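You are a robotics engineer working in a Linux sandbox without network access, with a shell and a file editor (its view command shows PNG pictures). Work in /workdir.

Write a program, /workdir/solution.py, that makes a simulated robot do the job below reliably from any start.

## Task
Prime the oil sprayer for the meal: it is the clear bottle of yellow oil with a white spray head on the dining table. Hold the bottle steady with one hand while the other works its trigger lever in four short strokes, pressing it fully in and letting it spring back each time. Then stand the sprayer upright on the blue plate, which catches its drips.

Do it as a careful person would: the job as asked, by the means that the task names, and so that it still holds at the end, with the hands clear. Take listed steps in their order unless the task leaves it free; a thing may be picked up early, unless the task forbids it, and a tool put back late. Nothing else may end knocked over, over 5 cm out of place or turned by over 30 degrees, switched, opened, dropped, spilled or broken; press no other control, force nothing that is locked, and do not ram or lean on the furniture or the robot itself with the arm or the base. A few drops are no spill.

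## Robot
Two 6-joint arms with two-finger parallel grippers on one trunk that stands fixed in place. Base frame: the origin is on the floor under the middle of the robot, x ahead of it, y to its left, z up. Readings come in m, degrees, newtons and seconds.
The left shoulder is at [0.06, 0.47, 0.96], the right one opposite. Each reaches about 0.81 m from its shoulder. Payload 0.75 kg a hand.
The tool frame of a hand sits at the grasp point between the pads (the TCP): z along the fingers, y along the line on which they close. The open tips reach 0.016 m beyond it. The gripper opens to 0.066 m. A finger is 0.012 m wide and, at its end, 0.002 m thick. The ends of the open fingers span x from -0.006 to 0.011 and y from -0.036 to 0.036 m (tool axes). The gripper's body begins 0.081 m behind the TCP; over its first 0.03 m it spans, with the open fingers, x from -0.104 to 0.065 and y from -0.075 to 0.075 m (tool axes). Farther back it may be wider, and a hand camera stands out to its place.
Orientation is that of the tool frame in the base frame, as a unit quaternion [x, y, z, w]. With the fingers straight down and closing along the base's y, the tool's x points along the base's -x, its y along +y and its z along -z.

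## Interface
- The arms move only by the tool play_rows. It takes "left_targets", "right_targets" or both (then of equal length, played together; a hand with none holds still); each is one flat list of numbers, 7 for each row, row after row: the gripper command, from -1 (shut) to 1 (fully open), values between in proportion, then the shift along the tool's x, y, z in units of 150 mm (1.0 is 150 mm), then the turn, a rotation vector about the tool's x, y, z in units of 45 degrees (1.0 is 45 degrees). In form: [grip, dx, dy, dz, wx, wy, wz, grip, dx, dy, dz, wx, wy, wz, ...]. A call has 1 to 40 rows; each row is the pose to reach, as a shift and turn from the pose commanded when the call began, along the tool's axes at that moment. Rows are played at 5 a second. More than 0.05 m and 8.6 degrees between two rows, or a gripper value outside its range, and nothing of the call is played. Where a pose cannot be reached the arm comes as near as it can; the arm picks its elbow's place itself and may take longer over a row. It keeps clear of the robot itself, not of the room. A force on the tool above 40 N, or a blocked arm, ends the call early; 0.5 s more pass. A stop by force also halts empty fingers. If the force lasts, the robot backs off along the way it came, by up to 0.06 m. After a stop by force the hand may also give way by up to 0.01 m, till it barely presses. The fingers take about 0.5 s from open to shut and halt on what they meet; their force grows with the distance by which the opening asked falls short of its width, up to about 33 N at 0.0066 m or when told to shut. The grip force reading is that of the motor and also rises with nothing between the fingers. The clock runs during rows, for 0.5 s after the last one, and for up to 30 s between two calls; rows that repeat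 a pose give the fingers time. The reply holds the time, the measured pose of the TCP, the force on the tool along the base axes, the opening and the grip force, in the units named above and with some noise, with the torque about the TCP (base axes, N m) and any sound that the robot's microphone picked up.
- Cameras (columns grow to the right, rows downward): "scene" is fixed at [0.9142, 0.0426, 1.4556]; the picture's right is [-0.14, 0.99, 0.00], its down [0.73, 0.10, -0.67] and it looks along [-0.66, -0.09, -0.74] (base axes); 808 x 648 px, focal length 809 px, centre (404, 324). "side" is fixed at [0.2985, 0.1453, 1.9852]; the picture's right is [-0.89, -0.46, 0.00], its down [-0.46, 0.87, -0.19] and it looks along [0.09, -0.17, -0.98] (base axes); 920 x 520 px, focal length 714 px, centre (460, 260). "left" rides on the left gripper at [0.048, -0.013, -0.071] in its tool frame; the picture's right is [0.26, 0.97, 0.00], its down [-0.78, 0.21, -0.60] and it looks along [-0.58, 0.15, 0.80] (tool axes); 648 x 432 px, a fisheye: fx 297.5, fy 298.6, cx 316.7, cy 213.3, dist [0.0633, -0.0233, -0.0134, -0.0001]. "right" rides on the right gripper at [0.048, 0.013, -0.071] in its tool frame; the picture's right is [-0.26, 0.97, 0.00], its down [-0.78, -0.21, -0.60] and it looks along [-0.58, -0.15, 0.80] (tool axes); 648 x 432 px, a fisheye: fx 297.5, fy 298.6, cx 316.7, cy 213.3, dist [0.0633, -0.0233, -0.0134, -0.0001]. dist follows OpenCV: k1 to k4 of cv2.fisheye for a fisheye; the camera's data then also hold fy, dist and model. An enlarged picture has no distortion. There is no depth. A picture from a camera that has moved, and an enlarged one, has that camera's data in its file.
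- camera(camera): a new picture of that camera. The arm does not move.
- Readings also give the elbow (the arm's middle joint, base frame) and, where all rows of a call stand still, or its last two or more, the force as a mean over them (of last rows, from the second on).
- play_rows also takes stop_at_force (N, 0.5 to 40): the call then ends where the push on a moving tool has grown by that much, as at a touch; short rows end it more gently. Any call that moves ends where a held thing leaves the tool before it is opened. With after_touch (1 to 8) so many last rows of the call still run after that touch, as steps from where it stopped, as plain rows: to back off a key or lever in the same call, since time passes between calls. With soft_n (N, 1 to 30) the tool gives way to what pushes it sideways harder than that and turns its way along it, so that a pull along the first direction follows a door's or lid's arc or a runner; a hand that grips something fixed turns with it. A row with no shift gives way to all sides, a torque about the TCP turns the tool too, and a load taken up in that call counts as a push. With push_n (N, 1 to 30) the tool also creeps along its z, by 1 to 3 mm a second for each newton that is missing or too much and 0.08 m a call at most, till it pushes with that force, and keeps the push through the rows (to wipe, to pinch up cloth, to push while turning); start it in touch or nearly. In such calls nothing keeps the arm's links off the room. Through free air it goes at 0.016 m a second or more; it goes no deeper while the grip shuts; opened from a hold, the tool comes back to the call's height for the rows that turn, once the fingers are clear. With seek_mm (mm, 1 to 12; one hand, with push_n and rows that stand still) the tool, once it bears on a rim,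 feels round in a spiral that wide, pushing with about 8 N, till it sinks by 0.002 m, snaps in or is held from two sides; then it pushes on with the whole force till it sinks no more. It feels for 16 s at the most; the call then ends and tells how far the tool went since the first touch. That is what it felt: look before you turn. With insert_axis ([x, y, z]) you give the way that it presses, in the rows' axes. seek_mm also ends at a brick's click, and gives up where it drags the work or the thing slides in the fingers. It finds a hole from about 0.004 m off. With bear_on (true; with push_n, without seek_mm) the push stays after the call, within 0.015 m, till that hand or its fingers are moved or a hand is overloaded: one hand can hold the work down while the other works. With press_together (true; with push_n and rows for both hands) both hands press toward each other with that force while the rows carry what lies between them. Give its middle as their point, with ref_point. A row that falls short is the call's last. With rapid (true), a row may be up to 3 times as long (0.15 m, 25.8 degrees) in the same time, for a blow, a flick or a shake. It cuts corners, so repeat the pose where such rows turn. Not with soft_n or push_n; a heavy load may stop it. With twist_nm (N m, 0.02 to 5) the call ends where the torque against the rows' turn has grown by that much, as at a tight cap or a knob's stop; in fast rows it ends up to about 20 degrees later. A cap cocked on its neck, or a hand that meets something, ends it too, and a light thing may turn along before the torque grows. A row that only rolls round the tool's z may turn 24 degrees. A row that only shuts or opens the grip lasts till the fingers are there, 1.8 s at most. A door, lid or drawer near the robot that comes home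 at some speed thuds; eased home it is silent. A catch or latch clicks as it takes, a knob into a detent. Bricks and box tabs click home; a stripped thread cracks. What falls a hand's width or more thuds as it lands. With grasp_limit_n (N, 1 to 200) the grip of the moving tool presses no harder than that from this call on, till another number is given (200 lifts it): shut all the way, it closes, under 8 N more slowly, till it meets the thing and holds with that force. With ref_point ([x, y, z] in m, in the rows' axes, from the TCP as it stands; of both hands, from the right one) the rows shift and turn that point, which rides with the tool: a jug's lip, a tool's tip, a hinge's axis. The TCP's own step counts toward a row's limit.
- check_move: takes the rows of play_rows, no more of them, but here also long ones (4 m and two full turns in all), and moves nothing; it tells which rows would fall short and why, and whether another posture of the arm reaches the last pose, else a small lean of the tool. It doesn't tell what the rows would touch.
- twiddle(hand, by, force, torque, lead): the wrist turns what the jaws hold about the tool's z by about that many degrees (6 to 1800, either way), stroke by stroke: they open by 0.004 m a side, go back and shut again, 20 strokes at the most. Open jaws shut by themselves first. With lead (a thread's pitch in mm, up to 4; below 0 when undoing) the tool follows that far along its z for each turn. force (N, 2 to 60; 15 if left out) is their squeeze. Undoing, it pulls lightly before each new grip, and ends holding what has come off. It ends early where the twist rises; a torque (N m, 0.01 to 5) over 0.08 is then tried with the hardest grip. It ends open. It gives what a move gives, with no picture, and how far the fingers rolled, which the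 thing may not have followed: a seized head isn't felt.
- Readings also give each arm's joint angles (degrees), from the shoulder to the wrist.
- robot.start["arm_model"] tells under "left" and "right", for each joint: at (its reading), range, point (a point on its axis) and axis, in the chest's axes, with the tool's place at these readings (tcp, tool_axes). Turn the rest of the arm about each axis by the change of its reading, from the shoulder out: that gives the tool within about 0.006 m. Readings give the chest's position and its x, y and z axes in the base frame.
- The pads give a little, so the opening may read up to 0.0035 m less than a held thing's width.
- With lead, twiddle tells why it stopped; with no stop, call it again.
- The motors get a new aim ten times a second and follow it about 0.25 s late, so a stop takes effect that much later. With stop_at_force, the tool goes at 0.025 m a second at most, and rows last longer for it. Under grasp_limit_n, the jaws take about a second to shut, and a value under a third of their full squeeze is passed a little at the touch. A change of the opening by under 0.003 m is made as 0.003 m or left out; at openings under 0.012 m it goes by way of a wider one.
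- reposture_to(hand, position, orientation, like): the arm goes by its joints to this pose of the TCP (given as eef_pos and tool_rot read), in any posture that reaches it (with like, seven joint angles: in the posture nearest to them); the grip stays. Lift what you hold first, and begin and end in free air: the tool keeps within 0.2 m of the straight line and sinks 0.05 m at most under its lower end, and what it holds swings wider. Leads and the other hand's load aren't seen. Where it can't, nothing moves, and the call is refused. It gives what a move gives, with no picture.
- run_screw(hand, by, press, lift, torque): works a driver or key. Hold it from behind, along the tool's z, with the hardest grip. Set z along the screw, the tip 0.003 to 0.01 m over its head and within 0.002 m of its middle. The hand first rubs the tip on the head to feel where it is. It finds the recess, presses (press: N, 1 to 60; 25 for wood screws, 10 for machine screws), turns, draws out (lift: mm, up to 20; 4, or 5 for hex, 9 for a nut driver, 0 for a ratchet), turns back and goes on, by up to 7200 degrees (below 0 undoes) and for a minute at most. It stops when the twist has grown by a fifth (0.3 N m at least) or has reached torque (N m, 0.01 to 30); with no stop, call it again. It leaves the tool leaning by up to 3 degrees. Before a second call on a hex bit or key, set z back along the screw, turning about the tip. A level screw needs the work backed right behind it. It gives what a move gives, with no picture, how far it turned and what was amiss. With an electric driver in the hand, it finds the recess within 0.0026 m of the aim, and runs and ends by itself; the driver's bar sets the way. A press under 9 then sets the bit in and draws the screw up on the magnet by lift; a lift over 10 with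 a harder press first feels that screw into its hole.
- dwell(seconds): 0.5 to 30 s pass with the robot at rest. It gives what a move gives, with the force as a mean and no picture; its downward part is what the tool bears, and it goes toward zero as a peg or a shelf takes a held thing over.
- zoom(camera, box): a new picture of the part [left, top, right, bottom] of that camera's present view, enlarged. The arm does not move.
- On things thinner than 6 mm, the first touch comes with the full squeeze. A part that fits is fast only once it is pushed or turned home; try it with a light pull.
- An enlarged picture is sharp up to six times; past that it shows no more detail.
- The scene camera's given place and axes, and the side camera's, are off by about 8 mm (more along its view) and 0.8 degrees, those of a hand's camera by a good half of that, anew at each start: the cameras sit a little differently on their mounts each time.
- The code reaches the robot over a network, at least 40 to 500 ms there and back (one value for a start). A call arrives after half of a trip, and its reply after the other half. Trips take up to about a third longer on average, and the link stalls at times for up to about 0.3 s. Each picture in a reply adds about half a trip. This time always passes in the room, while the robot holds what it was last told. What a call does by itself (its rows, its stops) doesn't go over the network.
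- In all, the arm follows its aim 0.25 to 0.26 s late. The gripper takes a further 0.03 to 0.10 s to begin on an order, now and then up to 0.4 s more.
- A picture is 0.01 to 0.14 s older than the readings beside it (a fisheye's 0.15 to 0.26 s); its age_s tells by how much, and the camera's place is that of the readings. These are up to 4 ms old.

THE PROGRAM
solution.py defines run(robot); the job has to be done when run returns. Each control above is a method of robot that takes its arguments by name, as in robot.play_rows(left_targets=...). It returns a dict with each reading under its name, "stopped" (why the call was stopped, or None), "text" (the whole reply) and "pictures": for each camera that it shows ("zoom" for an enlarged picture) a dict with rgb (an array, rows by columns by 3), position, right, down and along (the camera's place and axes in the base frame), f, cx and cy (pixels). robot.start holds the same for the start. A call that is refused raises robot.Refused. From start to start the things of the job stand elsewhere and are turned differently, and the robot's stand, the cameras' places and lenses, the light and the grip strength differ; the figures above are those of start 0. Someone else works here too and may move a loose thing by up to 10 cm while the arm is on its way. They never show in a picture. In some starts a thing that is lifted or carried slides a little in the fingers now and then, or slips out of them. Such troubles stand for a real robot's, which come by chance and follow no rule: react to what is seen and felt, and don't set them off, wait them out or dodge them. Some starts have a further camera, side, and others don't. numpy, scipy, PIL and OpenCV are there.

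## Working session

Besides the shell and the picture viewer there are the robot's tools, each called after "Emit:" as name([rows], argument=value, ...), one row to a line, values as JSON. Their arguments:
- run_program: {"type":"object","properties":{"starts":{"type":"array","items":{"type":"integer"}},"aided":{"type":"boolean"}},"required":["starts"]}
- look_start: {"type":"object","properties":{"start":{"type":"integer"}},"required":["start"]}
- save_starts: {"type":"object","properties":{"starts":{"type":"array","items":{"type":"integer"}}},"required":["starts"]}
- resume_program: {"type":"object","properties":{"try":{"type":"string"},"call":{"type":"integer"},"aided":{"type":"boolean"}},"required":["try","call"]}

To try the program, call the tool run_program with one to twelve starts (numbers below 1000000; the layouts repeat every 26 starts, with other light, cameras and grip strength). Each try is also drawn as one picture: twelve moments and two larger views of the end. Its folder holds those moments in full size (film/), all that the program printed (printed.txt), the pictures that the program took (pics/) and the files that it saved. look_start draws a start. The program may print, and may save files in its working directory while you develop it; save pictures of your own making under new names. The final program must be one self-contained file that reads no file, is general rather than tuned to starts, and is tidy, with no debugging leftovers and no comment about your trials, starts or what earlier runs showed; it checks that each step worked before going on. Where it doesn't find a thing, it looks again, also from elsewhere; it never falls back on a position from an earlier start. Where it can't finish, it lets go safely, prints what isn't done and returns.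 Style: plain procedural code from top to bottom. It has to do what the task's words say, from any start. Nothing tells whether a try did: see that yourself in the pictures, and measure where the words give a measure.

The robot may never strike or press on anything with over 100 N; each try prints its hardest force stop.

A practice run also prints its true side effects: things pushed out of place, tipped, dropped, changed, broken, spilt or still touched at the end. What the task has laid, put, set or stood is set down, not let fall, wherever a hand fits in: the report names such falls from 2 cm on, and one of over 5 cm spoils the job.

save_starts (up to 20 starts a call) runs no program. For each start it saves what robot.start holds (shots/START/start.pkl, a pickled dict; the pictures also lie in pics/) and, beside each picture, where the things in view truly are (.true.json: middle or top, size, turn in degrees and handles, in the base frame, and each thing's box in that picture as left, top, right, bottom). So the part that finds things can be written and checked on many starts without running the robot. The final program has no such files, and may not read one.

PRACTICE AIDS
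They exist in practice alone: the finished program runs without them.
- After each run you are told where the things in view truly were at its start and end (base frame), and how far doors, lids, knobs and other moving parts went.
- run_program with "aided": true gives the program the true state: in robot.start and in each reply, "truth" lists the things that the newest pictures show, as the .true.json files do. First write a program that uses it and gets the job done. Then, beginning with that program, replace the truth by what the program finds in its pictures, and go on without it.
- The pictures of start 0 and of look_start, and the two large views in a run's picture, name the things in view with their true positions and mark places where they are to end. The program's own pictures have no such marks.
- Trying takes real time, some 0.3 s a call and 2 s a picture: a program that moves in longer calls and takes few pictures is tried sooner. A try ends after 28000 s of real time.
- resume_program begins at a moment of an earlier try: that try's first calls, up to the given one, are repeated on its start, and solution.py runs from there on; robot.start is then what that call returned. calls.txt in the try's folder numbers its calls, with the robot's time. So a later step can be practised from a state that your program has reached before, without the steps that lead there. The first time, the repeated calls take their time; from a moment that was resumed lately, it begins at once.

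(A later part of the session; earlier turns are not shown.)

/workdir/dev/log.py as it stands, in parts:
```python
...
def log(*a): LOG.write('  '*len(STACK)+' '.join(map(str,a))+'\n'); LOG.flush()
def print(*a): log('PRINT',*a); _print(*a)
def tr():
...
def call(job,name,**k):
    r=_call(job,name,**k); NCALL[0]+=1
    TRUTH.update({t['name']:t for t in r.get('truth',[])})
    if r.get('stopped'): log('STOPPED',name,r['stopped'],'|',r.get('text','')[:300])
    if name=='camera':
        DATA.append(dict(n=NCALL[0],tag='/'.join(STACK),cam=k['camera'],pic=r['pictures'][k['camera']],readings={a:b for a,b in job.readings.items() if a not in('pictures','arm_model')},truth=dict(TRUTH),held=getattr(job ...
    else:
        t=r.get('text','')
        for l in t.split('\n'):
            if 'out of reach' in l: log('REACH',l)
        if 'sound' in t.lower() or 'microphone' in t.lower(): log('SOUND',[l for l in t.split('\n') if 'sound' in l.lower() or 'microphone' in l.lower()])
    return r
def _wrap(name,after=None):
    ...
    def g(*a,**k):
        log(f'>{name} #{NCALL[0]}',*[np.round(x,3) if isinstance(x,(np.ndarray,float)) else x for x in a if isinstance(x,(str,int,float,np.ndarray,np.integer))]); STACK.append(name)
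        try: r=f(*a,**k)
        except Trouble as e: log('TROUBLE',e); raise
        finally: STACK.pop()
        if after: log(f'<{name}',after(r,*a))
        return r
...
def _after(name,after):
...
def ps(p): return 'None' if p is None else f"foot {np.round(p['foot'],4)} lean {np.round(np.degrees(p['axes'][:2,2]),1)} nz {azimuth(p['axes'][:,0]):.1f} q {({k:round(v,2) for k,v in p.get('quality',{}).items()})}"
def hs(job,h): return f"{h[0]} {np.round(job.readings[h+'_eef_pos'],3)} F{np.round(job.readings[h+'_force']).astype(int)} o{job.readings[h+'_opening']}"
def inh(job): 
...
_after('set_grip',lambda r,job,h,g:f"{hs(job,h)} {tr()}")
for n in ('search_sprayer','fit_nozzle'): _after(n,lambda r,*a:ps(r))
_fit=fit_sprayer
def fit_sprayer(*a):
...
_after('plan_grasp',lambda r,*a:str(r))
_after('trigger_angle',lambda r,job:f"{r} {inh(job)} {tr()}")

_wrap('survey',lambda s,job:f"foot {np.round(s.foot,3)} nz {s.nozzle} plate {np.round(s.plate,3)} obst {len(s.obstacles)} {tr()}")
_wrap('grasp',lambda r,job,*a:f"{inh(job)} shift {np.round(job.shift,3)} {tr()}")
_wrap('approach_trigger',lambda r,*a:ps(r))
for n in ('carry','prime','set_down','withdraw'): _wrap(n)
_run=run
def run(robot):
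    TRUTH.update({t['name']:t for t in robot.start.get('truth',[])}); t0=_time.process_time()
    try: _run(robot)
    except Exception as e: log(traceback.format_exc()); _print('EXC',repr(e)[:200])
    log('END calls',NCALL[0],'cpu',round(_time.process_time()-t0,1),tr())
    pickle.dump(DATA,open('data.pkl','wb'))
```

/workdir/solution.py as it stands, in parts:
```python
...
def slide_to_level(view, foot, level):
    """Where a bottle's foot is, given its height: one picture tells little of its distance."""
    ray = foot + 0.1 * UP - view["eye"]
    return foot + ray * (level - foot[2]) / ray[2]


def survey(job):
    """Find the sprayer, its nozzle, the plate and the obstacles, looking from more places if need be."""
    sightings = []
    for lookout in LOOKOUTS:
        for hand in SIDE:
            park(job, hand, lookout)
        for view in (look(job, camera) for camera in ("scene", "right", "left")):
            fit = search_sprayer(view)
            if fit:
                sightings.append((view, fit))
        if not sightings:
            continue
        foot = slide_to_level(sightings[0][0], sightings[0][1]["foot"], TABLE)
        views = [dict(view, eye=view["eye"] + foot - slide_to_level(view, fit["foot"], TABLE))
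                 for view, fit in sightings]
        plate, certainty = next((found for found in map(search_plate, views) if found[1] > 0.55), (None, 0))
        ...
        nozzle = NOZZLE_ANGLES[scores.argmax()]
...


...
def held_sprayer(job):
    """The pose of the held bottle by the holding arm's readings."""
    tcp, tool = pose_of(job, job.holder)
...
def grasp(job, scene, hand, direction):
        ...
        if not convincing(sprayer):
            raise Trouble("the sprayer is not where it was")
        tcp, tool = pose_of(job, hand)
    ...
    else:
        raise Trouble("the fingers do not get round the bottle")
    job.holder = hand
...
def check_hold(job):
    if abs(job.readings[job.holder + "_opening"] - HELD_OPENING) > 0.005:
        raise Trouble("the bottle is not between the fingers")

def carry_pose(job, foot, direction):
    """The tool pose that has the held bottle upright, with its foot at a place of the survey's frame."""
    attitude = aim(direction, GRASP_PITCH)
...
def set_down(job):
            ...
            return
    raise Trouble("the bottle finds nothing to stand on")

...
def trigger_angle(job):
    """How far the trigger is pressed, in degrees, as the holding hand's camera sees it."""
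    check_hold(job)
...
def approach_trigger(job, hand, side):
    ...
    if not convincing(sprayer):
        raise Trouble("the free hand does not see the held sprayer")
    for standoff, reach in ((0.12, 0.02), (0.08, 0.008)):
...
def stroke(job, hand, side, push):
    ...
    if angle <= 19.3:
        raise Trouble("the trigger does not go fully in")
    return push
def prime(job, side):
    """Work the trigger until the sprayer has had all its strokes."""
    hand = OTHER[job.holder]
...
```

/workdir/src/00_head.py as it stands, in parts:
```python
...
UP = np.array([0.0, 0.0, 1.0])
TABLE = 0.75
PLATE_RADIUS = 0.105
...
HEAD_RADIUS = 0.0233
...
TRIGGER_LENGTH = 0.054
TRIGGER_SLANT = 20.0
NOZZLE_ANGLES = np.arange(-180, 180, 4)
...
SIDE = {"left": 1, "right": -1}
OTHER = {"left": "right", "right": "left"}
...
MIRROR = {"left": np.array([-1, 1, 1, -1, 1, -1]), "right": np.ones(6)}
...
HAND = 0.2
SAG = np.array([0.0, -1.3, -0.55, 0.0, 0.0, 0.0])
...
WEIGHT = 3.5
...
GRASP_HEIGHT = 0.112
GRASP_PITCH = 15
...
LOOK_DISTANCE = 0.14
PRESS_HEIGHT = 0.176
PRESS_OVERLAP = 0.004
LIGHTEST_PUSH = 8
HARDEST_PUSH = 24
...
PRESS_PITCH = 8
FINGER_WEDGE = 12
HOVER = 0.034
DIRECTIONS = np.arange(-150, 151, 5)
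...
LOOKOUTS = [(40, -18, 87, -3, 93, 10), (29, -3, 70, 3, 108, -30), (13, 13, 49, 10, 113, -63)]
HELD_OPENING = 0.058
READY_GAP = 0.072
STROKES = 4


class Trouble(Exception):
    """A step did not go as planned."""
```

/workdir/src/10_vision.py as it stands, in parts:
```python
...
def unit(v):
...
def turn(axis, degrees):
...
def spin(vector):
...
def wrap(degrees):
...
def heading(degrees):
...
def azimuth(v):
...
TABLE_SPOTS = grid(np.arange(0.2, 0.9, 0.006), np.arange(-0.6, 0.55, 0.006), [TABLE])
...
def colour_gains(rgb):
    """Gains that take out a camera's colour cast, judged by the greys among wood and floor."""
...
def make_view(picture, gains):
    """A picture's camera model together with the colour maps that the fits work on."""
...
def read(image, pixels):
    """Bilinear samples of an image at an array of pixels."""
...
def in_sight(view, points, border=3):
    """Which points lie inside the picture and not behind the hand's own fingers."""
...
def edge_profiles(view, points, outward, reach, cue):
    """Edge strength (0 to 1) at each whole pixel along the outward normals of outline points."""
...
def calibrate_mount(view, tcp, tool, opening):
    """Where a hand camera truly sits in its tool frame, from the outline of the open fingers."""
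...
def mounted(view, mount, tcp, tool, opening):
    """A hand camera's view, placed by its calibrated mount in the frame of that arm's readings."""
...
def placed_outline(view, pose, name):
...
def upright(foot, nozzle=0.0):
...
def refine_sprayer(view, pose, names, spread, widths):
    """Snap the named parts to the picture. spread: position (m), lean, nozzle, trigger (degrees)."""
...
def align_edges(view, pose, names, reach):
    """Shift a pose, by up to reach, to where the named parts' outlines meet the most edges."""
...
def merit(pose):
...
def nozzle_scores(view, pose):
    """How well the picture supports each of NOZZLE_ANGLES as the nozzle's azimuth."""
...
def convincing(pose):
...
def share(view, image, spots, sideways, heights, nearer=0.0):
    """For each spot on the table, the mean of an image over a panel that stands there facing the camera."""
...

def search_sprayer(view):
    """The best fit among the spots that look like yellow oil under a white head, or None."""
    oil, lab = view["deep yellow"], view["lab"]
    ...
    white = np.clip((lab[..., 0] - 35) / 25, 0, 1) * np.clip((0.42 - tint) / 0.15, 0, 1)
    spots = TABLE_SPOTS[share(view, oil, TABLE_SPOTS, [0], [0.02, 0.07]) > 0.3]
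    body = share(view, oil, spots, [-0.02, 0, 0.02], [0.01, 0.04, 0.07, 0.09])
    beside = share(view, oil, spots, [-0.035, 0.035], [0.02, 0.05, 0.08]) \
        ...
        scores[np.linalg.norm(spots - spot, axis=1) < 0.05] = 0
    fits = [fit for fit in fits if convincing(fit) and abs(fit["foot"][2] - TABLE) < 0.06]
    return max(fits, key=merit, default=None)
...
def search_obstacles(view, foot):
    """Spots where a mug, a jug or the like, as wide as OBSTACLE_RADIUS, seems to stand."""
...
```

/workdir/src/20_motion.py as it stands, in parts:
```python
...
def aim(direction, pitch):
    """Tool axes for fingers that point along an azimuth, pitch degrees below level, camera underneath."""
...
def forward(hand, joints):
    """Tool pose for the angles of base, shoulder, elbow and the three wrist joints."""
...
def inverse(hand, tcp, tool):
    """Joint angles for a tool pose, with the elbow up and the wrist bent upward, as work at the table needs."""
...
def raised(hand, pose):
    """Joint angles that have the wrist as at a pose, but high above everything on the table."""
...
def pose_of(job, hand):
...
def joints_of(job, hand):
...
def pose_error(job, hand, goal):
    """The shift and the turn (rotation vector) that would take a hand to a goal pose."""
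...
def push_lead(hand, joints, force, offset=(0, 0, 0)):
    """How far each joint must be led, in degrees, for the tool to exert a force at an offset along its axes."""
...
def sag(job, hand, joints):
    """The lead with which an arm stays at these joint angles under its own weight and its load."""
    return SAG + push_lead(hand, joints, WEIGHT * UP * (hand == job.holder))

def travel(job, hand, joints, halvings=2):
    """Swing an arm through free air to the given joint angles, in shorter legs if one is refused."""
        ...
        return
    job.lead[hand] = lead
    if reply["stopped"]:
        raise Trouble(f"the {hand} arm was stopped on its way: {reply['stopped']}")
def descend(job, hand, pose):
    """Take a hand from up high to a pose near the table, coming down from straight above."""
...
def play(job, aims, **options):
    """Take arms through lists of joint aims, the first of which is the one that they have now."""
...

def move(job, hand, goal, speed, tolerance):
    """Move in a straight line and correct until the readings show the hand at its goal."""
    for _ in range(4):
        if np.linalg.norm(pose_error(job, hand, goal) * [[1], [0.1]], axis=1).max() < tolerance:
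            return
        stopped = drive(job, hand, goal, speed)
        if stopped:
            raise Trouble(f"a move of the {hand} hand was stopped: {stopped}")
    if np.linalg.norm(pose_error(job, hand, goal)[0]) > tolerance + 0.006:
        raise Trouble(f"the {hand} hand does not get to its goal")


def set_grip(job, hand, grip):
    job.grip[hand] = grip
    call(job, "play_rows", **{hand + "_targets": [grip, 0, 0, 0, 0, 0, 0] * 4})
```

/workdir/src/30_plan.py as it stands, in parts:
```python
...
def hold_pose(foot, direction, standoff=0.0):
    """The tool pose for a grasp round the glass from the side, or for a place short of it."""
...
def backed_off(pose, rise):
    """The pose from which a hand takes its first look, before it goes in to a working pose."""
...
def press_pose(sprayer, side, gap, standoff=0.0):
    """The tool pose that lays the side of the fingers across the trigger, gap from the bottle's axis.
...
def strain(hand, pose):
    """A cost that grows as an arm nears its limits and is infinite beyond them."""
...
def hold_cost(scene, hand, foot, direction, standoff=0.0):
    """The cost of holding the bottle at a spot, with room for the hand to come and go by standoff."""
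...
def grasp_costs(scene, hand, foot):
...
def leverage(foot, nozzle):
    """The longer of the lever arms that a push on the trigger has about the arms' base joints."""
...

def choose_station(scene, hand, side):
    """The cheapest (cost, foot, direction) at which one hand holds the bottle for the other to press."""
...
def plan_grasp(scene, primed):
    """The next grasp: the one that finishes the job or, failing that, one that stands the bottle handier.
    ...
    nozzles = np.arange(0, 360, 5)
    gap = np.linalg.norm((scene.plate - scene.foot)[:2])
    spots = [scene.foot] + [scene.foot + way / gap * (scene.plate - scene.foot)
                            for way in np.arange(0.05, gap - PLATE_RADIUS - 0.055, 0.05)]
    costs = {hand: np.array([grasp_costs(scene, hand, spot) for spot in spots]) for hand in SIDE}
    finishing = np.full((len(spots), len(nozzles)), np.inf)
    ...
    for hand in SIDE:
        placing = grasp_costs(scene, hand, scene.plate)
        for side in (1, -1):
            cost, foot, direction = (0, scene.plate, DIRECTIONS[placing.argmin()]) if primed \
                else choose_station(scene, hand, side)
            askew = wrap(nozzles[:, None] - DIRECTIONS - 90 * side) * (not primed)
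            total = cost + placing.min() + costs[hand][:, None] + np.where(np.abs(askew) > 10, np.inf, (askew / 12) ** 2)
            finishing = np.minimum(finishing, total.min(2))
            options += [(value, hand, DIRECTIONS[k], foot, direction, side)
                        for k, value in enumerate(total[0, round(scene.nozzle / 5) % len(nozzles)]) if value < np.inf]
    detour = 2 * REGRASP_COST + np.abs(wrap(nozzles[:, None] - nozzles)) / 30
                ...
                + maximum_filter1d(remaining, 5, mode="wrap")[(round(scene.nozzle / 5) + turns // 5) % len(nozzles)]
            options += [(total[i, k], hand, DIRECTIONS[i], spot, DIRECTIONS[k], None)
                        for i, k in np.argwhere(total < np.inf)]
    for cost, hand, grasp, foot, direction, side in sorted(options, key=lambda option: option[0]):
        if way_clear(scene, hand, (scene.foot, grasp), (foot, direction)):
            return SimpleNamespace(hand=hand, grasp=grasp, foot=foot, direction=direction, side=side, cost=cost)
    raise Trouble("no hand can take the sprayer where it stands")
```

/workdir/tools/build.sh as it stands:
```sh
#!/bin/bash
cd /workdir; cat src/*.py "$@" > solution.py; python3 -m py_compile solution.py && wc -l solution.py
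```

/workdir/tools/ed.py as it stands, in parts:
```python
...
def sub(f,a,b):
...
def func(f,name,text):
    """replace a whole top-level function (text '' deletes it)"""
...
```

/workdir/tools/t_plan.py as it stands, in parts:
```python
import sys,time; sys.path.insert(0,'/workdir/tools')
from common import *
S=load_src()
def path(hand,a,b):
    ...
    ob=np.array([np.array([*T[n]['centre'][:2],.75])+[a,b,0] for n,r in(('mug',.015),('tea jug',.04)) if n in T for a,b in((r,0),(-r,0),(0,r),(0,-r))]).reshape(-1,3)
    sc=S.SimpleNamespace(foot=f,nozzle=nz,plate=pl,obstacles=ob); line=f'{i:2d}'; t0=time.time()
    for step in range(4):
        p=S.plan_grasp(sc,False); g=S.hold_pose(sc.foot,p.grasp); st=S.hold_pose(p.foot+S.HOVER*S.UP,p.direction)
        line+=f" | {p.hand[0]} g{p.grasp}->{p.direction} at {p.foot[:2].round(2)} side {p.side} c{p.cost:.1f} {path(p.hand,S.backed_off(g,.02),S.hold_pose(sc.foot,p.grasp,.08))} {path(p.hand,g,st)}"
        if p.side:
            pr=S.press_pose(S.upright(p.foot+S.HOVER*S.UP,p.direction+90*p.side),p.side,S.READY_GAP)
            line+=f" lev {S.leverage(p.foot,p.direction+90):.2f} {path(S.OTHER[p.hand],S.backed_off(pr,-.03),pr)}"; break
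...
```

View /tmp/a.png

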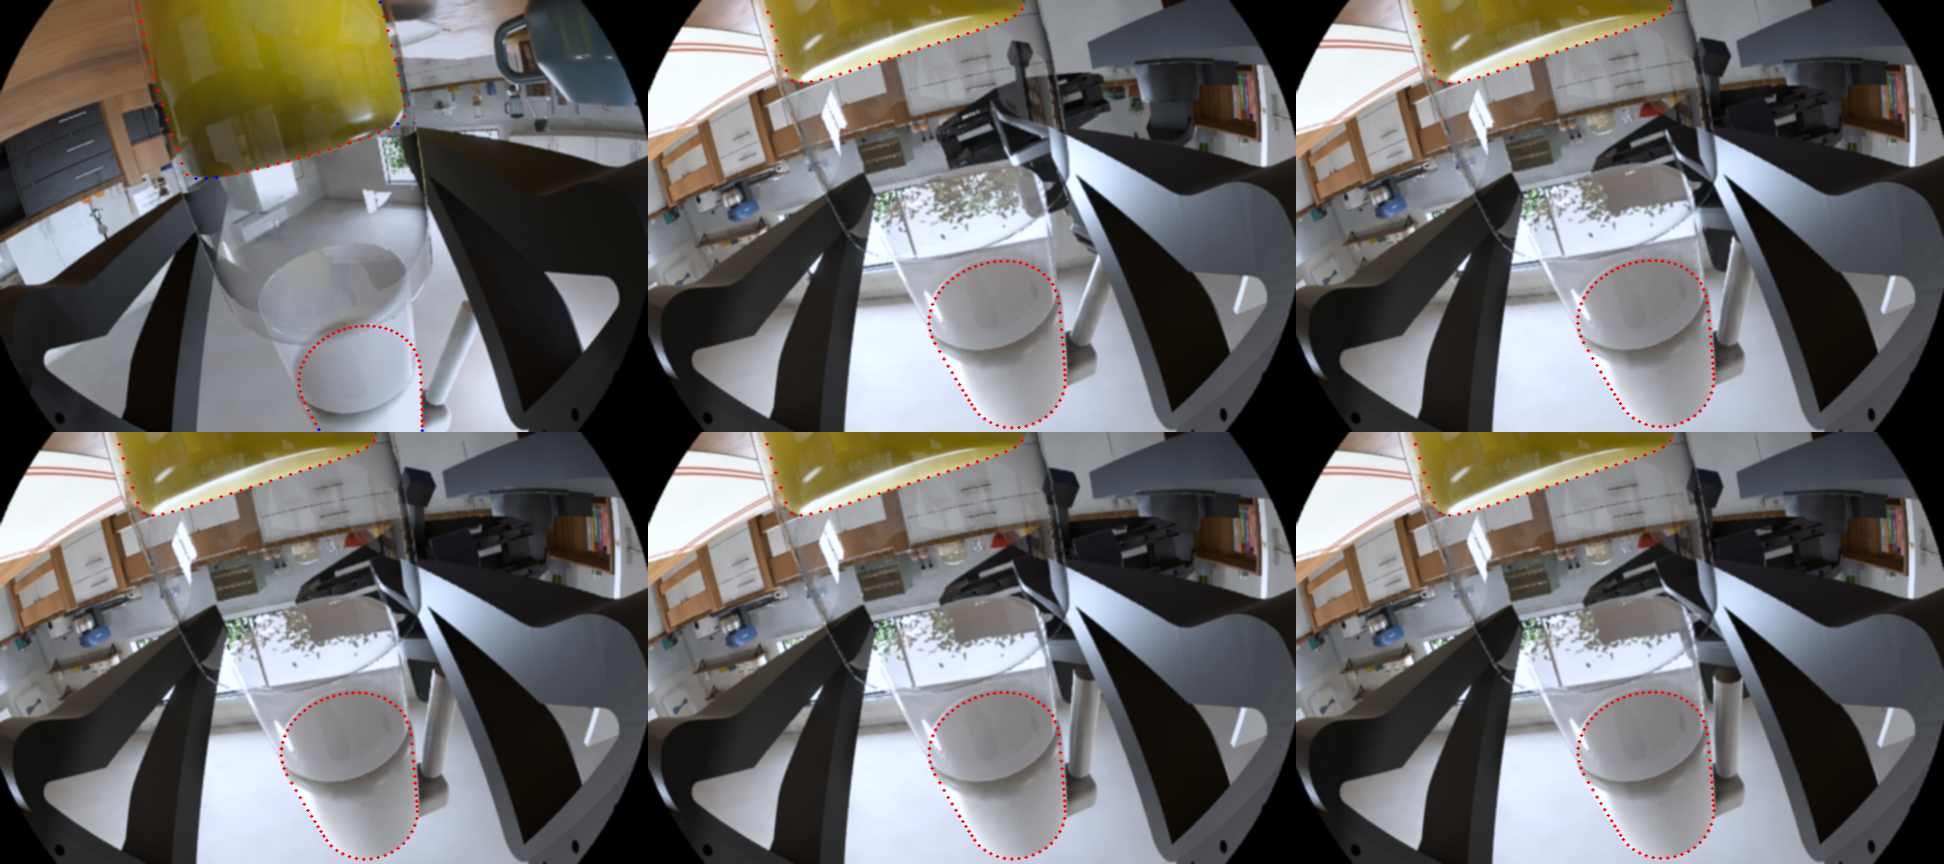

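```bash
cd /workdir; mkdir -p bak; cp -r src bak/src_ctx4; cat tools/ed.py; cat > /tmp/e.py <<'E'
import sys; sys.path.insert(0,'/workdir/tools')
from ed import *
H,V,M,P='src/00_head.py','src/10_vision.py','src/20_motion.py','src/30_plan.py'
sub(H,'PRESS_HEIGHT = 0.176','PRESS_HEIGHT = 0.18')
sub(H,'FINGER_WEDGE = 12','FINGER_WEDGE = 4')
sub(H,'HOVER = 0.034','HOVER = 0.045\nLEG = 0.05')
sub(H,'TRIGGER_SLANT = 20.0','TRIGGER_SLANT = 19.0\nTRIGGER_IN = 19.3\nTRIGGER_OUT = 6.0')
sub(H,'HELD_OPENING = 0.058\n','HELD_OPENING = 0.058\nGREATEST_SKEW = 16\n')
sub(H,'STROKES = 4\n','STROKES = 4\nATTEMPTS = 14\n')
sub(V,'''def search_sprayer(view):
    """The best fit among the spots that look like yellow oil under a white head, or None."""''',
'''def search_sprayer(view, level):
    """The best fit among the spots on a level that look like yellow oil under a white head, or None."""''')
sub(V,'''    spots = TABLE_SPOTS[share(view, oil, TABLE_SPOTS, [0], [0.02, 0.07]) > 0.3]
''','''    spots = TABLE_SPOTS + (level - TABLE) * UP
    spots = spots[share(view, oil, spots, [0], [0.02, 0.07]) > 0.3]
''')
sub(V,'abs(fit["foot"][2] - TABLE) < 0.06','abs(fit["foot"][2] - level) < 0.06')
sub(M,'''    return SAG + push_lead(hand, joints, WEIGHT * UP * (hand == job.holder))''',
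'''    return SAG + job.trim[hand] + push_lead(hand, joints, WEIGHT * UP * (hand == job.holder))''')
sub(M,'''    job.lead[hand] = lead
''','''    job.lead[hand], job.trim[hand] = lead, np.zeros(6)
''')
func(M,'move','''def move(job, hand, goal, speed, tolerance):
    """Move in a straight line and correct until the readings show the hand at its goal.

    What shoulder and elbow fall short by is put down to gravity and kept as a trim for the moves that follow.
    """
    for _ in range(5):
        if np.linalg.norm(pose_error(job, hand, goal) * [[1], [0.1]], axis=1).max() < tolerance:
            return
        stopped = drive(job, hand, goal, speed)
        if stopped:
            raise Trouble(f"a move of the {hand} hand was stopped: {stopped}")
        shortfall = (inverse(hand, *goal) - joints_of(job, hand)) * (SAG != 0)
        job.trim[hand] = np.clip(job.trim[hand] + 0.6 * shortfall, -1.5, 1.5)
    if np.linalg.norm(pose_error(job, hand, goal)[0]) > tolerance + 0.006:
        raise Trouble(f"the {hand} hand does not get to its goal")
''')
func(P,'choose_station','''def corridor(scene):
    """Spots on the free stretch of table between the plate and the place where the sprayer was found."""
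    way = (scene.home - scene.plate) * [1, 1, 0]
    return [scene.plate + away * unit(way) for away in np.arange(PLATE_RADIUS + 0.055, np.linalg.norm(way) + 0.02, 0.03)]


def choose_station(scene, hand, skew):
    """The cheapest (cost, foot, direction) at which one hand holds the bottle for the other to press.

    skew is the angle from the holding hand's direction to the nozzle.
    """
    stations = []
    for foot in (scene.plate, *corridor(scene)):
        away = np.linalg.norm(foot - scene.plate)
        for direction in -SIDE[hand] * np.arange(50, 131, 2.5):
            pressing = press_pose(upright(foot + HOVER * UP, direction + skew), np.sign(skew), READY_GAP)
            cost = hold_cost(scene, hand, foot, direction) + (0.5 + 2 * away) * (away > 0) \\
                + (max(leverage(foot, direction + skew) - 0.44, 0) / 0.04) ** 2 \\
                + max(strain(OTHER[hand], pose) for pose in (pressing, backed_off(pressing, -0.03)))
            stations.append((cost, foot, direction))
    return min(stations, key=lambda station: station[0])


def choose_placing(scene, hand, direction):
    """The cheapest (cost, foot, direction) with which a hand that points in a direction stands the bottle on the plate."""
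    costs = grasp_costs(scene, hand, scene.plate) + np.abs(DIRECTIONS - direction) / 100
    return costs.min(), scene.plate, DIRECTIONS[costs.argmin()]
''')
sub(P,'''    gap = np.linalg.norm((scene.plate - scene.foot)[:2])
    spots = [scene.foot] + [scene.foot + way / gap * (scene.plate - scene.foot)
                            for way in np.arange(0.05, gap - PLATE_RADIUS - 0.055, 0.05)]
''','''    spots = [scene.foot, *corridor(scene)[::2]]
''')
sub(P,'''        placing = grasp_costs(scene, hand, scene.plate)
        for side in (1, -1):
            cost, foot, direction = (0, scene.plate, DIRECTIONS[placing.argmin()]) if primed \\
                else choose_station(scene, hand, side)
            askew = wrap(nozzles[:, None] - DIRECTIONS - 90 * side) * (not primed)
            total = cost + placing.min() + costs[hand][:, None] + np.where(np.abs(askew) > 10, np.inf, (askew / 12) ** 2)
            finishing = np.minimum(finishing, total.min(2))
            options += [(value, hand, DIRECTIONS[k], foot, direction, side)
''','''        placing = choose_placing(scene, hand, -90 * SIDE[hand])
        for skew in (90, -90):
            cost, foot, direction = placing if primed else choose_station(scene, hand, skew)
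            askew = wrap(nozzles[:, None] - DIRECTIONS - skew) * (not primed)
            total = cost + placing[0] + costs[hand][:, None] + np.where(np.abs(askew) > 7, np.inf, (askew / 8) ** 2)
            finishing = np.minimum(finishing, total.min(2))
            options += [(value, hand, DIRECTIONS[k], foot, direction, True)
''')
sub(P,'DIRECTIONS[k], None)','DIRECTIONS[k], False)')
sub(P,'for cost, hand, grasp, foot, direction, side in','for cost, hand, grasp, foot, direction, final in')
sub(P,'direction=direction, side=side, cost=cost','direction=direction, final=final, cost=cost')
E
python /tmp/e.py; cat > src/40_job.py <<'E'


# ---------------------------------------------------------------- surveying the table

def look(job, camera):
    view = make_view(call(job, "camera", camera=camera)["pictures"][camera], job.gains[camera])
    if camera not in SIDE:
        return view
    return mounted(view, job.mounts[camera], *pose_of(job, camera), job.readings[camera + "_opening"])


def park(job, hand, lookout):
    joints = lookout * MIRROR[hand]
    if np.linalg.norm(pose_error(job, hand, forward(hand, joints))) > 0.05:
        travel(job, hand, joints)


def slide_to_level(view, foot, level):
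    """Where a bottle's foot is, given its height: one picture tells little of its distance."""
    ray = foot + 0.1 * UP - view["eye"]
    return foot + ray * (level - foot[2]) / ray[2]


def survey(job):
    """Find the sprayer, its nozzle, the plate and the obstacles, looking from more places if need be.

    Returns None if the sprayer or the plate is not in sight.
    """
    free = [hand for hand in ("right", "left") if hand != job.holder]
    level = held_foot(job)[2] if job.holder else TABLE
    sightings = []
    for lookout in LOOKOUTS:
        for hand in free:
            park(job, hand, lookout)
        for view in (look(job, camera) for camera in ("scene", *free)):
            fit = search_sprayer(view, level)
            if fit:
                sightings.append((view, fit))
        if not sightings:
            continue
        foot = slide_to_level(sightings[0][0], sightings[0][1]["foot"], level)
        views = [dict(view, eye=view["eye"] + foot - slide_to_level(view, fit["foot"], level))
                 for view, fit in sightings]
        plate, certainty = next((found for found in map(search_plate, views) if found[1] > 0.55), (None, 0))
        scores = sum(nozzle_scores(view, fit) for view, fit in sightings)
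        nozzle = NOZZLE_ANGLES[scores.argmax()]
        lead = scores.max() - scores[np.abs(wrap(NOZZLE_ANGLES - nozzle)) > 30].max()
        if certainty and (lead > 2 or job.holder or job.strokes == STROKES or lookout is LOOKOUTS[-1]):
            foot = on_table(foot)
            return SimpleNamespace(foot=foot, nozzle=nozzle, plate=plate, axis=sightings[0][1]["axes"][:, 2],
                                   home=job.scene.home if job.scene else foot,
                                   obstacles=np.concatenate([search_obstacles(view, foot) for view in views]))
    return None


# ---------------------------------------------------------------- holding the bottle

def on_table(point):
    return np.append(point[:2], TABLE)


def direction_of(job, hand):
    return azimuth(pose_of(job, hand)[1][:, 2])


def held_sprayer(job):
    """The pose of the held bottle by the holding arm's readings."""
    tcp, tool = pose_of(job, job.holder)
    return {"foot": tcp + tool @ job.held["foot"], "axes": tool @ job.held["axes"], "pressed": 0.0}


def held_foot(job):
    """Where the held bottle's foot is in the survey's frame."""
    return held_sprayer(job)["foot"] - job.shift


def held_skew(job):
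    """The angle from the holding hand's direction to the nozzle."""
    return wrap(azimuth(held_sprayer(job)["axes"][:, 0]) - direction_of(job, job.holder))


def remember_hold(job, sprayer):
    tcp, tool = pose_of(job, job.holder)
    job.held = {"foot": (sprayer["foot"] - tcp) @ tool, "axes": tool.T @ sprayer["axes"]}


def measure_hold(job, turned=False):
    """See how the bottle sits in the hand, its nozzle too if it may have turned; returns the view."""
    view = look(job, job.holder)
    sprayer = refine_sprayer(view, held_sprayer(job), ["oil", "head"], (0.003, 3, 1, 1), [8, 5, 3, 2])
    if merit(sprayer) < 0.85 * job.clarity:
        sprayer = max(sprayer, fit_sprayer(view, held_sprayer(job), 0.03), key=merit)
    if not convincing(sprayer) or job.readings[job.holder + "_opening"] < HEAD_RADIUS:
        raise Trouble("the bottle is not between the fingers")
    job.clarity = merit(sprayer)
    if turned:
        angle = NOZZLE_ANGLES[nozzle_scores(view, sprayer).argmax()]
        sprayer["axes"] = sprayer["axes"] @ turn("z", angle - azimuth(sprayer["axes"][:, 0]))
        sprayer = refine_sprayer(view, sprayer, ["oil", "head", "nozzle", "trigger"], (0.003, 1, 5, 0.01), [4, 3, 2])
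    remember_hold(job, sprayer)
    return view


def grip_is_firm(job):
    """Whether the bottle still sits where the fingers closed on it."""
    axis = job.held["axes"][:, 2]
    return (np.linalg.norm(job.held["foot"] + GRASP_HEIGHT * axis) < 0.012
            and axis @ aim(0, GRASP_PITCH)[2] > np.cos(np.radians(12))
            and abs(job.readings[job.holder + "_opening"] - HELD_OPENING) < 0.005)


def grasp(job, hand, direction):
    """Close a hand round the glass, steering by its own camera. The open fingers clear it by 3 mm."""
    sprayer = upright(job.scene.foot, job.scene.nozzle)
    descend(job, hand, backed_off(hold_pose(sprayer["foot"], direction), 0.02))
    standoff = LOOK_DISTANCE
    for _ in range(10):
        sprayer = fit_sprayer(look(job, hand), sprayer, 0.008 + 2.6 * standoff ** 2)
        if not convincing(sprayer):
            raise Trouble("the sprayer is not where it was")
        lean = spin(np.cross(UP, sprayer["axes"][:, 2]))
        place, attitude = hold_pose(np.zeros(3), direction, standoff)
        offset = pose_error(job, hand, (sprayer["foot"] + lean @ place, attitude))[0] @ attitude
        if standoff > 0.05 or (np.abs(offset) < [0.005, 0.0015 if standoff else 0.004, 0.005]).all():
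            if not standoff:
                break
            standoff = next(nearer for nearer in (0.08, 0.033, 0.0) if nearer < standoff)
        place, attitude = hold_pose(np.zeros(3), direction, standoff)
        goal = sprayer["foot"] + lean @ place, lean @ attitude
        drive(job, hand, goal, 0.04 + standoff / 2)
        move(job, hand, goal, 0.04, 0.004)
    else:
        raise Trouble("the fingers do not get round the bottle")
    set_grip(job, hand, -1)
    job.holder, job.clarity = hand, np.inf
    job.shift = sprayer["foot"] - job.scene.foot
    job.plumb = sprayer["axes"][:, 2] @ turn("z", direction)
    remember_hold(job, sprayer)
    measure_hold(job, turned=True)
    if not grip_is_firm(job):
        raise Trouble("the bottle sits badly between the fingers")


def carry_pose(job, foot, direction):
    """The tool pose that has the held bottle upright, with its foot at a place of the survey's frame."""
    attitude = aim(direction, GRASP_PITCH)
    attitude = spin(np.cross(attitude @ job.held["axes"][:, 2], turn("z", direction) @ job.plumb)) @ attitude
    return foot + job.shift - attitude @ job.held["foot"], attitude


def can_stand(job):
    """Whether there is level ground under the held bottle, and not the rim of the plate."""
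    return not 0.03 < np.linalg.norm(on_table(held_foot(job)) - job.scene.plate) < PLATE_RADIUS + 0.04


def carry(job, foot, direction):
    """Lift the bottle and take it over a spot in short legs, checking the hold after each."""
    hand = job.holder
    start, facing = on_table(held_foot(job)), direction_of(job, hand)
    legs = int(np.ceil(max(np.linalg.norm(foot - start) / LEG, abs(direction - facing) / 30, 1)))
    for part in np.linspace(0, 1, legs + 1):
        for _ in range(3):
            waypoint = start + part * (foot - start) + HOVER * UP
            move(job, hand, carry_pose(job, waypoint, facing + part * (direction - facing)), 0.06, 0.005)
            measure_hold(job)
            if not grip_is_firm(job) and can_stand(job):
                raise Trouble("the bottle has slid in the fingers")
            if held_foot(job)[2] > TABLE + HOVER - 0.01:
                break
        else:
            raise Trouble("the bottle does not stay up")


def bring(job, choose, tolerance):
    """Carry the bottle to the place that choose names, and look whether the plate is still as far from it as thought."""
    for _ in range(4):
        cost, foot, direction = choose()
        if not np.isfinite(cost):
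            raise Trouble("the holding hand does not reach the place where the bottle has to go")
        carry(job, foot, direction)
        seen = survey(job)
        if not seen:
            return
        expected, job.scene.plate = job.scene.plate, on_table(held_foot(job)) + seen.plate - seen.foot
        if np.linalg.norm(job.scene.plate - expected) < tolerance:
            return


def bring_over_plate(job):
    bring(job, lambda: choose_placing(job.scene, job.holder, direction_of(job, job.holder)), 0.012)


def set_down(job):
    """Lower the bottle until something bears it, and take the pressure off again."""
    hand = job.holder
    tcp, tool = pose_of(job, hand)
    for _ in range(8):
        depth = np.clip(held_foot(job)[2] - TABLE, 0.012, 0.04)
        goal = np.append(tcp[:2], pose_of(job, hand)[0][2] - depth), tool
        if drive(job, hand, goal, 0.02) or pose_error(job, hand, goal)[0, 2] < -0.006:
            break
    else:
        raise Trouble("the bottle finds nothing to stand on")
    job.holder = None
    joints = joints_of(job, hand)
    play(job, {hand: np.linspace(joints + job.lead[hand], joints + sag(job, hand, joints), 3)})
    set_grip(job, hand, 1)


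def withdraw(job, hand):
    """Draw an empty hand back along its fingers, raise it clear of the table and open it."""
    tcp, tool = pose_of(job, hand)
    back = tcp - 0.09 * heading(direction_of(job, hand)), tool
    drive(job, hand, back, 0.05)
    travel(job, hand, raised(hand, back))
    job.low[hand] = False
    if job.grip[hand] < 1:
        set_grip(job, hand, 1)


def let_go(job):
    """Stand the bottle on level ground, if it is held, and take both hands away from the table."""
    holder = job.holder
    for hand in SIDE:
        if job.low[hand] and hand != holder:
            withdraw(job, hand)
    if not holder:
        return
    if not can_stand(job):
        with suppress(Trouble):
            bring_over_plate(job)
    if job.readings[holder + "_opening"] > HEAD_RADIUS:
        set_down(job)
    else:
        job.holder = None
        set_grip(job, holder, 1)
    withdraw(job, holder)


# ---------------------------------------------------------------- working the trigger

def trigger_angle(job):
    """How far the trigger is pressed, in degrees, as the holding hand's camera sees it."""
    view = measure_hold(job)
    sprayer = refine_sprayer(view, held_sprayer(job), ["oil", "head", "nozzle"], (0.002, 1, 3, 0.01), [4, 3, 2])
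    remember_hold(job, sprayer)
    angles = np.arange(-4, 24, 0.25)
    scores = []
    for angle in angles:
        points, outward = placed_outline(view, dict(sprayer, pressed=angle), "trigger")
        edges = edge_profiles(view, points, outward, 2, "lab")[2]
        scores.append((edges @ [0.1, 0.25, 0.3, 0.25, 0.1] * in_sight(view, points)).sum())
    return angles[np.argmax(scores)]


def trigger_tip(sprayer):
    return sprayer["foot"] + sprayer["axes"] @ [0.05, 0, PRESS_HEIGHT]


def approach_trigger(job, hand, side):
    """Find the trigger with the free hand's camera and close its fingers; returns the pose to press from."""
    sprayer = upright(held_foot(job), azimuth(held_sprayer(job)["axes"][:, 0]))
    descend(job, hand, backed_off(press_pose(sprayer, side, READY_GAP), -0.03))
    sprayer = fit_sprayer(look(job, hand), sprayer, 0.06)
    if not convincing(sprayer):
        raise Trouble("the free hand does not see the held sprayer")
    parts = ["head", "nozzle", "trigger"]
    for standoff, reach in ((0.12, 0.015), (0.08, 0.008)):
        move(job, hand, press_pose(sprayer, side, READY_GAP, standoff), 0.08, 0.004)
        view = look(job, hand)
        near = refine_sprayer(view, align_edges(view, sprayer, parts, reach), parts, (0.004, 1, 3, 0.01), [4, 3, 2, 2])
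        if near["quality"].get("trigger", 0) < 0.3:
            raise Trouble("the free hand does not see the trigger")
        # The head alone tells the trigger's bearing well, but its distance worse than the whole bottle did.
        change, sight = trigger_tip(near) - trigger_tip(sprayer), unit(trigger_tip(near) - view["eye"])
        sprayer["foot"] = sprayer["foot"] + change - 0.75 * (change @ sight) * sight
    set_grip(job, hand, -1)
    return press_pose(sprayer, side, READY_GAP)


def stroke(job, hand, side):
    """Press the trigger, harder if need be, until it is fully in, and let it spring back.

    The pressing hand swings about its wrist while both arms brace against the force.
    """
    holder, (tcp, tool) = job.holder, pose_of(job, hand)
    outward, _, axis = held_sprayer(job)["axes"].T
    joints = {name: joints_of(job, name) for name in SIDE}
    brace = {hand: push_lead(hand, joints[hand], -outward),
             holder: push_lead(holder, joints[holder], outward, trigger_tip(job.held))}
    now = rest = {name: joints[name] + job.lead[name] for name in SIDE}
    try:
        while True:
            swung = spin(side * (0.022 + 0.0006 * job.push) / HAND * axis) @ tool
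            aims = {name: rest[name] + job.push * brace[name] for name in SIDE}
            aims[hand] += inverse(hand, tcp + HAND * (swung - tool)[:, 2], swung) - joints[hand]
            stopped = play(job, {name: np.linspace(now[name], aims[name], 5) for name in SIDE})
            now = {name: joints_of(job, name) + job.lead[name] for name in SIDE} if stopped else aims
            angle = trigger_angle(job)
            if angle > TRIGGER_IN:
                job.strokes += 1
                return
            if stopped or job.push >= HARDEST_PUSH or not grip_is_firm(job) or (angle < TRIGGER_OUT and job.push > 12):
                job.push = LIGHTEST_PUSH
                raise Trouble("the trigger does not go fully in")
            job.push = min(job.push + np.clip(0.03 * job.push * (20 - angle), 2, 4.5), HARDEST_PUSH)
    finally:
        play(job, {name: np.linspace(now[name], rest[name], 5) for name in SIDE})


def prime(job):
    """Work the trigger until the sprayer has had all its strokes."""
    hand, side = OTHER[job.holder], np.sign(held_skew(job))
    place, attitude = approach_trigger(job, hand, side)
    place -= trigger_tip(held_sprayer(job))
    while True:
        if trigger_angle(job) > TRIGGER_OUT:
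            raise Trouble("the trigger has not sprung back")
        if job.strokes == STROKES:
            break
        if not grip_is_firm(job):
            raise Trouble("the bottle has slid in the fingers")
        move(job, hand, (place + trigger_tip(held_sprayer(job)), attitude), 0.08, 0.003)
        stroke(job, hand, side)
    withdraw(job, hand)


# ---------------------------------------------------------------- the job

def begin(robot):
    job = SimpleNamespace(robot=robot, readings=robot.start, scene=None, strokes=0, push=LIGHTEST_PUSH, holder=None,
                          grip=dict.fromkeys(SIDE, 1), low=dict.fromkeys(SIDE, False),
                          lead=dict.fromkeys(SIDE, np.zeros(6)), trim=dict.fromkeys(SIDE, np.zeros(6)))
    pictures = robot.start["pictures"]
    job.gains = {camera: colour_gains(pictures[camera]["rgb"]) for camera in ("scene", *SIDE)}
    job.mounts = {hand: calibrate_mount(make_view(pictures[hand], job.gains[hand]), *pose_of(job, hand),
                                        robot.start[hand + "_opening"]) for hand in SIDE}
    return job


def handle_sprayer(job):
    """Take the sprayer and finish the job with it, or else bring it where it stands handier for the next grasp."""
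    plan = plan_grasp(job.scene, job.strokes == STROKES)
    grasp(job, plan.hand, plan.grasp)
    if not plan.final:
        bring(job, lambda: (0, plan.foot, plan.direction), np.inf)
        return
    if job.strokes < STROKES:
        skew = held_skew(job)
        if abs(abs(skew) - 90) > GREATEST_SKEW:
            raise Trouble("the trigger does not point to the side of the holding hand")
        bring(job, lambda: choose_station(job.scene, plan.hand, skew), 0.025)
        prime(job)
    bring_over_plate(job)


def stands_on_plate(scene):
    return np.linalg.norm(scene.foot - scene.plate) < 0.04 and scene.axis[2] > np.cos(np.radians(8))


def run(robot):
    job = begin(robot)
    for attempt in range(ATTEMPTS + 1):
        try:
            let_go(job)
            scene = survey(job) or survey(job)
            if scene and job.strokes == STROKES and stands_on_plate(scene):
                print("The sprayer is primed and stands on the blue plate.")
                return
            if not scene or attempt >= ATTEMPTS - 1:
                break
            job.scene = scene
            handle_sprayer(job)
        except (Trouble, robot.Refused) as trouble:
            print(f"Starting again: {trouble}")
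    print(f"Not done: {STROKES - job.strokes} of {STROKES} strokes are missing, "
          "and the sprayer is not seen standing on the blue plate.")
E
sed -i '1s/^/from contextlib import suppress\n/' src/00_head.py
python - <<'E'
import re
s=open('/workdir/dev/log.py').read()
s=s.replace("for n in ('search_sprayer','fit_nozzle'): _after(n,lambda r,*a:ps(r))","_after('search_sprayer',lambda r,*a:ps(r))")
s=s.replace("""_after('trigger_angle',lambda r,job:f"{r} {inh(job)} {tr()}")""","""_after('trigger_angle',lambda r,job:f"{r} {inh(job)} {tr()} push {job.push:.1f} F {[np.round(np.linalg.norm(job.readings[h+'_force'])) .item() for h in SIDE]} o{job.readings[job.holder+'_opening']} c{job.clarity:.2f}")
_mh=measure_hold
def measure_hold(job,**k):
    r=_mh(job,**k)
    if 'prime' not in STACK: log('hold',inh(job),f"c{job.clarity:.2f} z{held_foot(job)[2]:.3f}",tr())
    return r
_dr=drive; JOINTS=[]
def drive(job,h,g,*a,**k):
    q0=joints_of(job,h); trim=job.trim[h].copy(); r=_dr(job,h,g,*a,**k)
    JOINTS.append(dict(hand=h,q0=q0,goal=inverse(h,*g),q=joints_of(job,h),trim=trim,holder=job.holder==h,tag='/'.join(STACK)))
    return r""")
s=s.replace("""_wrap('survey',lambda s,job:f"foot""","""_wrap('survey',lambda s,job:'None' if not s else f"foot""")
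s=s.replace("_wrap('approach_trigger',lambda r,*a:ps(r))","_wrap('approach_trigger',lambda r,*a:np.round(r[0],4))")
s=s.replace("for n in ('carry','prime','set_down','withdraw'): _wrap(n)","for n in ('carry','prime','set_down','withdraw','stroke'): _wrap(n)")
s=s.replace("pickle.dump(DATA,open('data.pkl','wb'))","pickle.dump(DATA,open('data.pkl','wb')); pickle.dump(JOINTS,open('joints.pkl','wb'))")
s=s.replace("except Trouble as e: log('TROUBLE',e); raise","except Trouble as e: raise")
open('/workdir/dev/log.py','w').write(s)
s=open('/workdir/tools/t_plan.py').read()
s=s.replace("obstacles=ob)","obstacles=ob,home=f)").replace("side {p.side}","fin {p.final}").replace("        if p.side:\n","        if p.final:\n            p.side=np.sign(S.wrap(sc.nozzle-p.grasp))\n")
open('/workdir/tools/t_plan.py','w').write(s)
E
cat > tools/st.py <<'E'
# compact view of the strokes in a run's log
import sys,re
for r in sys.argv[1:]:
    print('==',r)
    for l in open(f'/workdir/runs/{r}/log.txt'):
        l=l.strip()
        if l.startswith('trigger_angle'):
            m=re.match(r'trigger_angle (\S+) grip point in tool \[(.*?)\] axis \[(.*?)\] nozzle (\S+) \[true \(.*?,.*?,(.*?)\) nz \S+ tilt (\S+) trig (\S+)\] (.*)',l)
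            if m: print(f"  true {m[7]:5s} seen {m[1]:6s} tilt {m[6]} z {m[5]} grip {m[2]} ax {' '.join(m[3].split()[1:])} nz {m[4]} {m[8]}")
            else: print('  ',l[:150])
        elif l.startswith(('TROUBLE','STOPPED','PRINT','REACH')): print('  ',l[:150])
E
python tools/t_plan.py | cut -c1-230; tools/build.sh dev/log.py
```

```text
import re
def sub(f,a,b):
    f='/workdir/src/'+f; s=open(f).read(); assert s.count(a)==1,(f,a,s.count(a)); open(f,'w').write(s.replace(a,b))
def func(f,name,text):
    """replace a whole top-level function (text '' deletes it)"""
    f='/workdir/src/'+f; s=open(f).read(); m=re.search(r'^def '+name+r'\(.*?(?=^\S|\Z)(?<=\n)',s[:],re.S|re.M)
    i=s.index('\ndef '+name+'(')+1; j=re.search(r'\n\n\n(?=\S)|\Z',s[i:]).start()+i
    open(f,'w').write(s[:i]+text.strip('\n')+(s[j:] if j<len(s) else '\n') if text else s[:i]+s[j+3:])
1229 solution.pyTraceback (most recent call last):
  File "/tmp/e.py", line 4, in <module>
    sub(H,'PRESS_HEIGHT = 0.176','PRESS_HEIGHT = 0.18')
    ~~~^^^^^^^^^^^^^^^^^^^^^^^^^^^^^^^^^^^^^^^^^^^^^^^^
  File "/workdir/tools/ed.py", line 3, in sub
    f='/workdir/src/'+f; s=open(f).read(); assert s.count(a)==1,(f,a,s.count(a)); open(f,'w').write(s.replace(a,b))
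                           ~~~~^^^
FileNotFoundError: [Errno 2] No such file or directory: '/workdir/src/src/00_head.py'
Traceback (most recent call last):
  File "/workdir/tools/t_plan.py", line 14, in <module>
    line+=f" | {p.hand[0]} g{p.grasp}->{p.direction} at {p.foot[:2].round(2)} fin {p.final} c{p.cost:.1f} {path(p.hand,S.backed_off(g,.02),S.hold_pose(sc.foot,p.grasp,.08))} {path(p.hand,g,st)}"
                                                                                   ^^^^^^^
AttributeError: 'types.SimpleNamespace' object has no attribute 'final'
```

```bash
cd /workdir; sed -i "s#'src/#'#g" /tmp/e.py; python /tmp/e.py; python tools/t_plan.py | cut -c1-200; tools/build.sh dev/log.py
```

```text
 0 | r g55->77.5 at [ 0.49 -0.09] fin True c1.7 tw54/b38/ro28 tw72/b48/ro45 lev 0.47 tw109/b56/ro73
 1 | r g125->-10 at [ 0.44 -0.1 ] fin False c5.6 tw135/b95/ro40 tw116/b52/ro49 | l g-50->-87.5 at [0.54 0.02] fin True c1.3 tw30/b21/ro22 tw90/b26/ro67 lev 0.47 tw106/b53/ro70
 2 | r g-20->92.5 at [0.51 0.04] fin True c4.7 tw107/b62/ro57 tw92/b32/ro72 lev 0.49 tw117/b68/ro84
 3 | r g0->82.5 at [ 0.57 -0.07] fin True c2.3 tw81/b40/ro50 tw89/b31/ro64 lev 0.47 tw112/b55/ro79
 4 | r g30->80.0 at [ 0.53 -0.09] fin True c2.0 tw21/b30/ro13 tw81/b39/ro53 lev 0.47 tw111/b55/ro77
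 5 | r g35->10 at [ 0.57 -0.03] fin False c11.3 tw28/b26/ro18 tw76/b31/ro59 | r g75->5 at [ 0.57 -0.03] fin False c4.4 tw96/b47/ro62 tw83/b26/ro63 | l g-35->-75.0 at [0.51 0.12] fin True c0.9 tw46/b20
 6 | r g10->65 at [ 0.56 -0.03] fin False c3.7 tw90/b43/ro57 tw68/b27/ro48 | l g-45->-75.0 at [0.51 0.12] fin True c0.8 tw1/b17/ro1 tw73/b22/ro44 lev 0.45 tw113/b57/ro79
 7 | r g75->-15 at [ 0.55 -0.09] fin False c5.3 tw100/b56/ro55 tw94/b36/ro64 | l g-40->-80.0 at [0.51 0.07] fin True c1.5 tw50/b17/ro41 tw77/b18/ro50 lev 0.47 tw109/b56/ro73
 8 | r g45->82.5 at [ 0.58 -0.06] fin True c4.0 tw50/b29/ro33 tw90/b36/ro67 lev 0.48 tw113/b57/ro79
 9 | l g-30->-80 at [ 0.46 -0.04] fin False c3.1 tw76/b36/ro50 tw68/b29/ro50 | l g-30->-75.0 at [0.47 0.12] fin True c0.3 tw74/b36/ro47 tw67/b36/ro38 lev 0.46 tw110/b55/ro74
10 | r g-45->87.5 at [ 0.48 -0.02] fin True c2.4 tw124/b94/ro64 tw105/b37/ro58 lev 0.47 tw100/b50/ro64
11 | r g10->-15 at [ 0.51 -0.1 ] fin False c4.3 tw68/b42/ro35 tw93/b49/ro57 | r g75->97.5 at [0.48 0.05] fin True c1.7 tw94/b52/ro50 tw93/b53/ro71 lev 0.47 tw113/b63/ro73
12 | r g-15->20 at [ 0.59 -0.17] fin False c5.2 tw105/b60/ro58 tw82/b34/ro50 | r g-10->80.0 at [ 0.56 -0.08] fin True c2.5 tw100/b54/ro55 tw85/b34/ro59 lev 0.47 tw113/b57/ro80
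13 | l g-30->-80.0 at [0.51 0.08] fin True c1.3 tw65/b30/ro45 tw77/b30/ro49 lev 0.46 tw108/b55/ro73
14 | r g30->92.5 at [0.48 0.02] fin True c1.3 tw9/b27/ro6 tw87/b37/ro62 lev 0.47 tw115/b64/ro79
15 | r g90->-10 at [ 0.55 -0.09] fin False c5.4 tw117/b76/ro57 tw94/b37/ro60 | l g-45->-82.5 at [0.56 0.07] fin True c2.0 tw26/b14/ro22 tw87/b15/ro62 lev 0.47 tw111/b55/ro78
16 | l g-85->-40 at [ 0.38 -0.13] fin False c3.9 tw72/b31/ro50 tw63/b25/ro50 | r g110->82.5 at [ 0.52 -0.06] fin True c0.8 tw121/b79/ro47 tw97/b53/ro55 lev 0.47 tw108/b54/ro72
17 | r g60->0 at [ 0.53 -0.1 ] fin False c4.0 tw78/b45/ro39 tw77/b40/ro50 | l g-50->-82.5 at [0.52 0.06] fin True c1.1 tw4/b14/ro3 tw82/b17/ro55 lev 0.47 tw108/b54/ro73
18 | r g-10->90 at [0.47 0.  ] fin False c4.6 tw111/b67/ro52 tw86/b37/ro57 | l g-85->-90.0 at [0.47 0.  ] fin True c1.5 tw96/b51/ro55 tw83/b51/ro56 lev 0.47 tw96/b47/ro61
19 | l g-65->-55 at [ 0.42 -0.11] fin False c4.0 tw7/b18/ro5 tw13/b22/ro11 | r g-15->67.5 at [ 0.39 -0.13] fin True c1.1 tw118/b76/ro50 tw94/b50/ro42 lev 0.44 tw109/b58/ro71
20 | r g105->20 at [ 0.42 -0.11] fin False c4.5 tw118/b75/ro43 tw92/b49/ro33 | r g100->72.5 at [ 0.42 -0.11] fin True c1.0 tw114/b71/ro49 tw89/b52/ro40 lev 0.45 tw107/b55/ro69
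21 | r g45->10 at [ 0.64 -0.1 ] fin False c4.0 tw67/b27/ro50 tw65/b22/ro52 | r g45->90.0 at [ 0.51 -0.01] fin True c1.1 tw52/b25/ro38 tw88/b29/ro63 lev 0.48 tw100/b49/ro65
22 | l g-70->15 at [0.5  0.09] fin False c4.4 tw77/b33/ro53 tw94/b29/ro58 | l g-90->-82.5 at [0.51 0.06] fin True c1.4 tw109/b65/ro57 tw86/b54/ro52 lev 0.47 tw106/b53/ro71
23 | l g-75->-30 at [ 0.41 -0.11] fin False c4.8 tw32/b17/ro26 tw73/b21/ro57 | r g25->67.5 at [ 0.39 -0.13] fin True c1.4 tw67/b45/ro29 tw44/b51/ro20 lev 0.44 tw109/b58/ro70
24 | r g-5->77.5 at [ 0.52 -0.09] fin True c1.9 tw101/b57/ro50 tw76/b39/ro49 lev 0.47 tw111/b57/ro76
25 | r g60->85.0 at [ 0.52 -0.04] fin True c2.8 tw60/b34/ro37 tw84/b40/ro58 lev 0.47 tw105/b53/ro70
1250 solution.py
```

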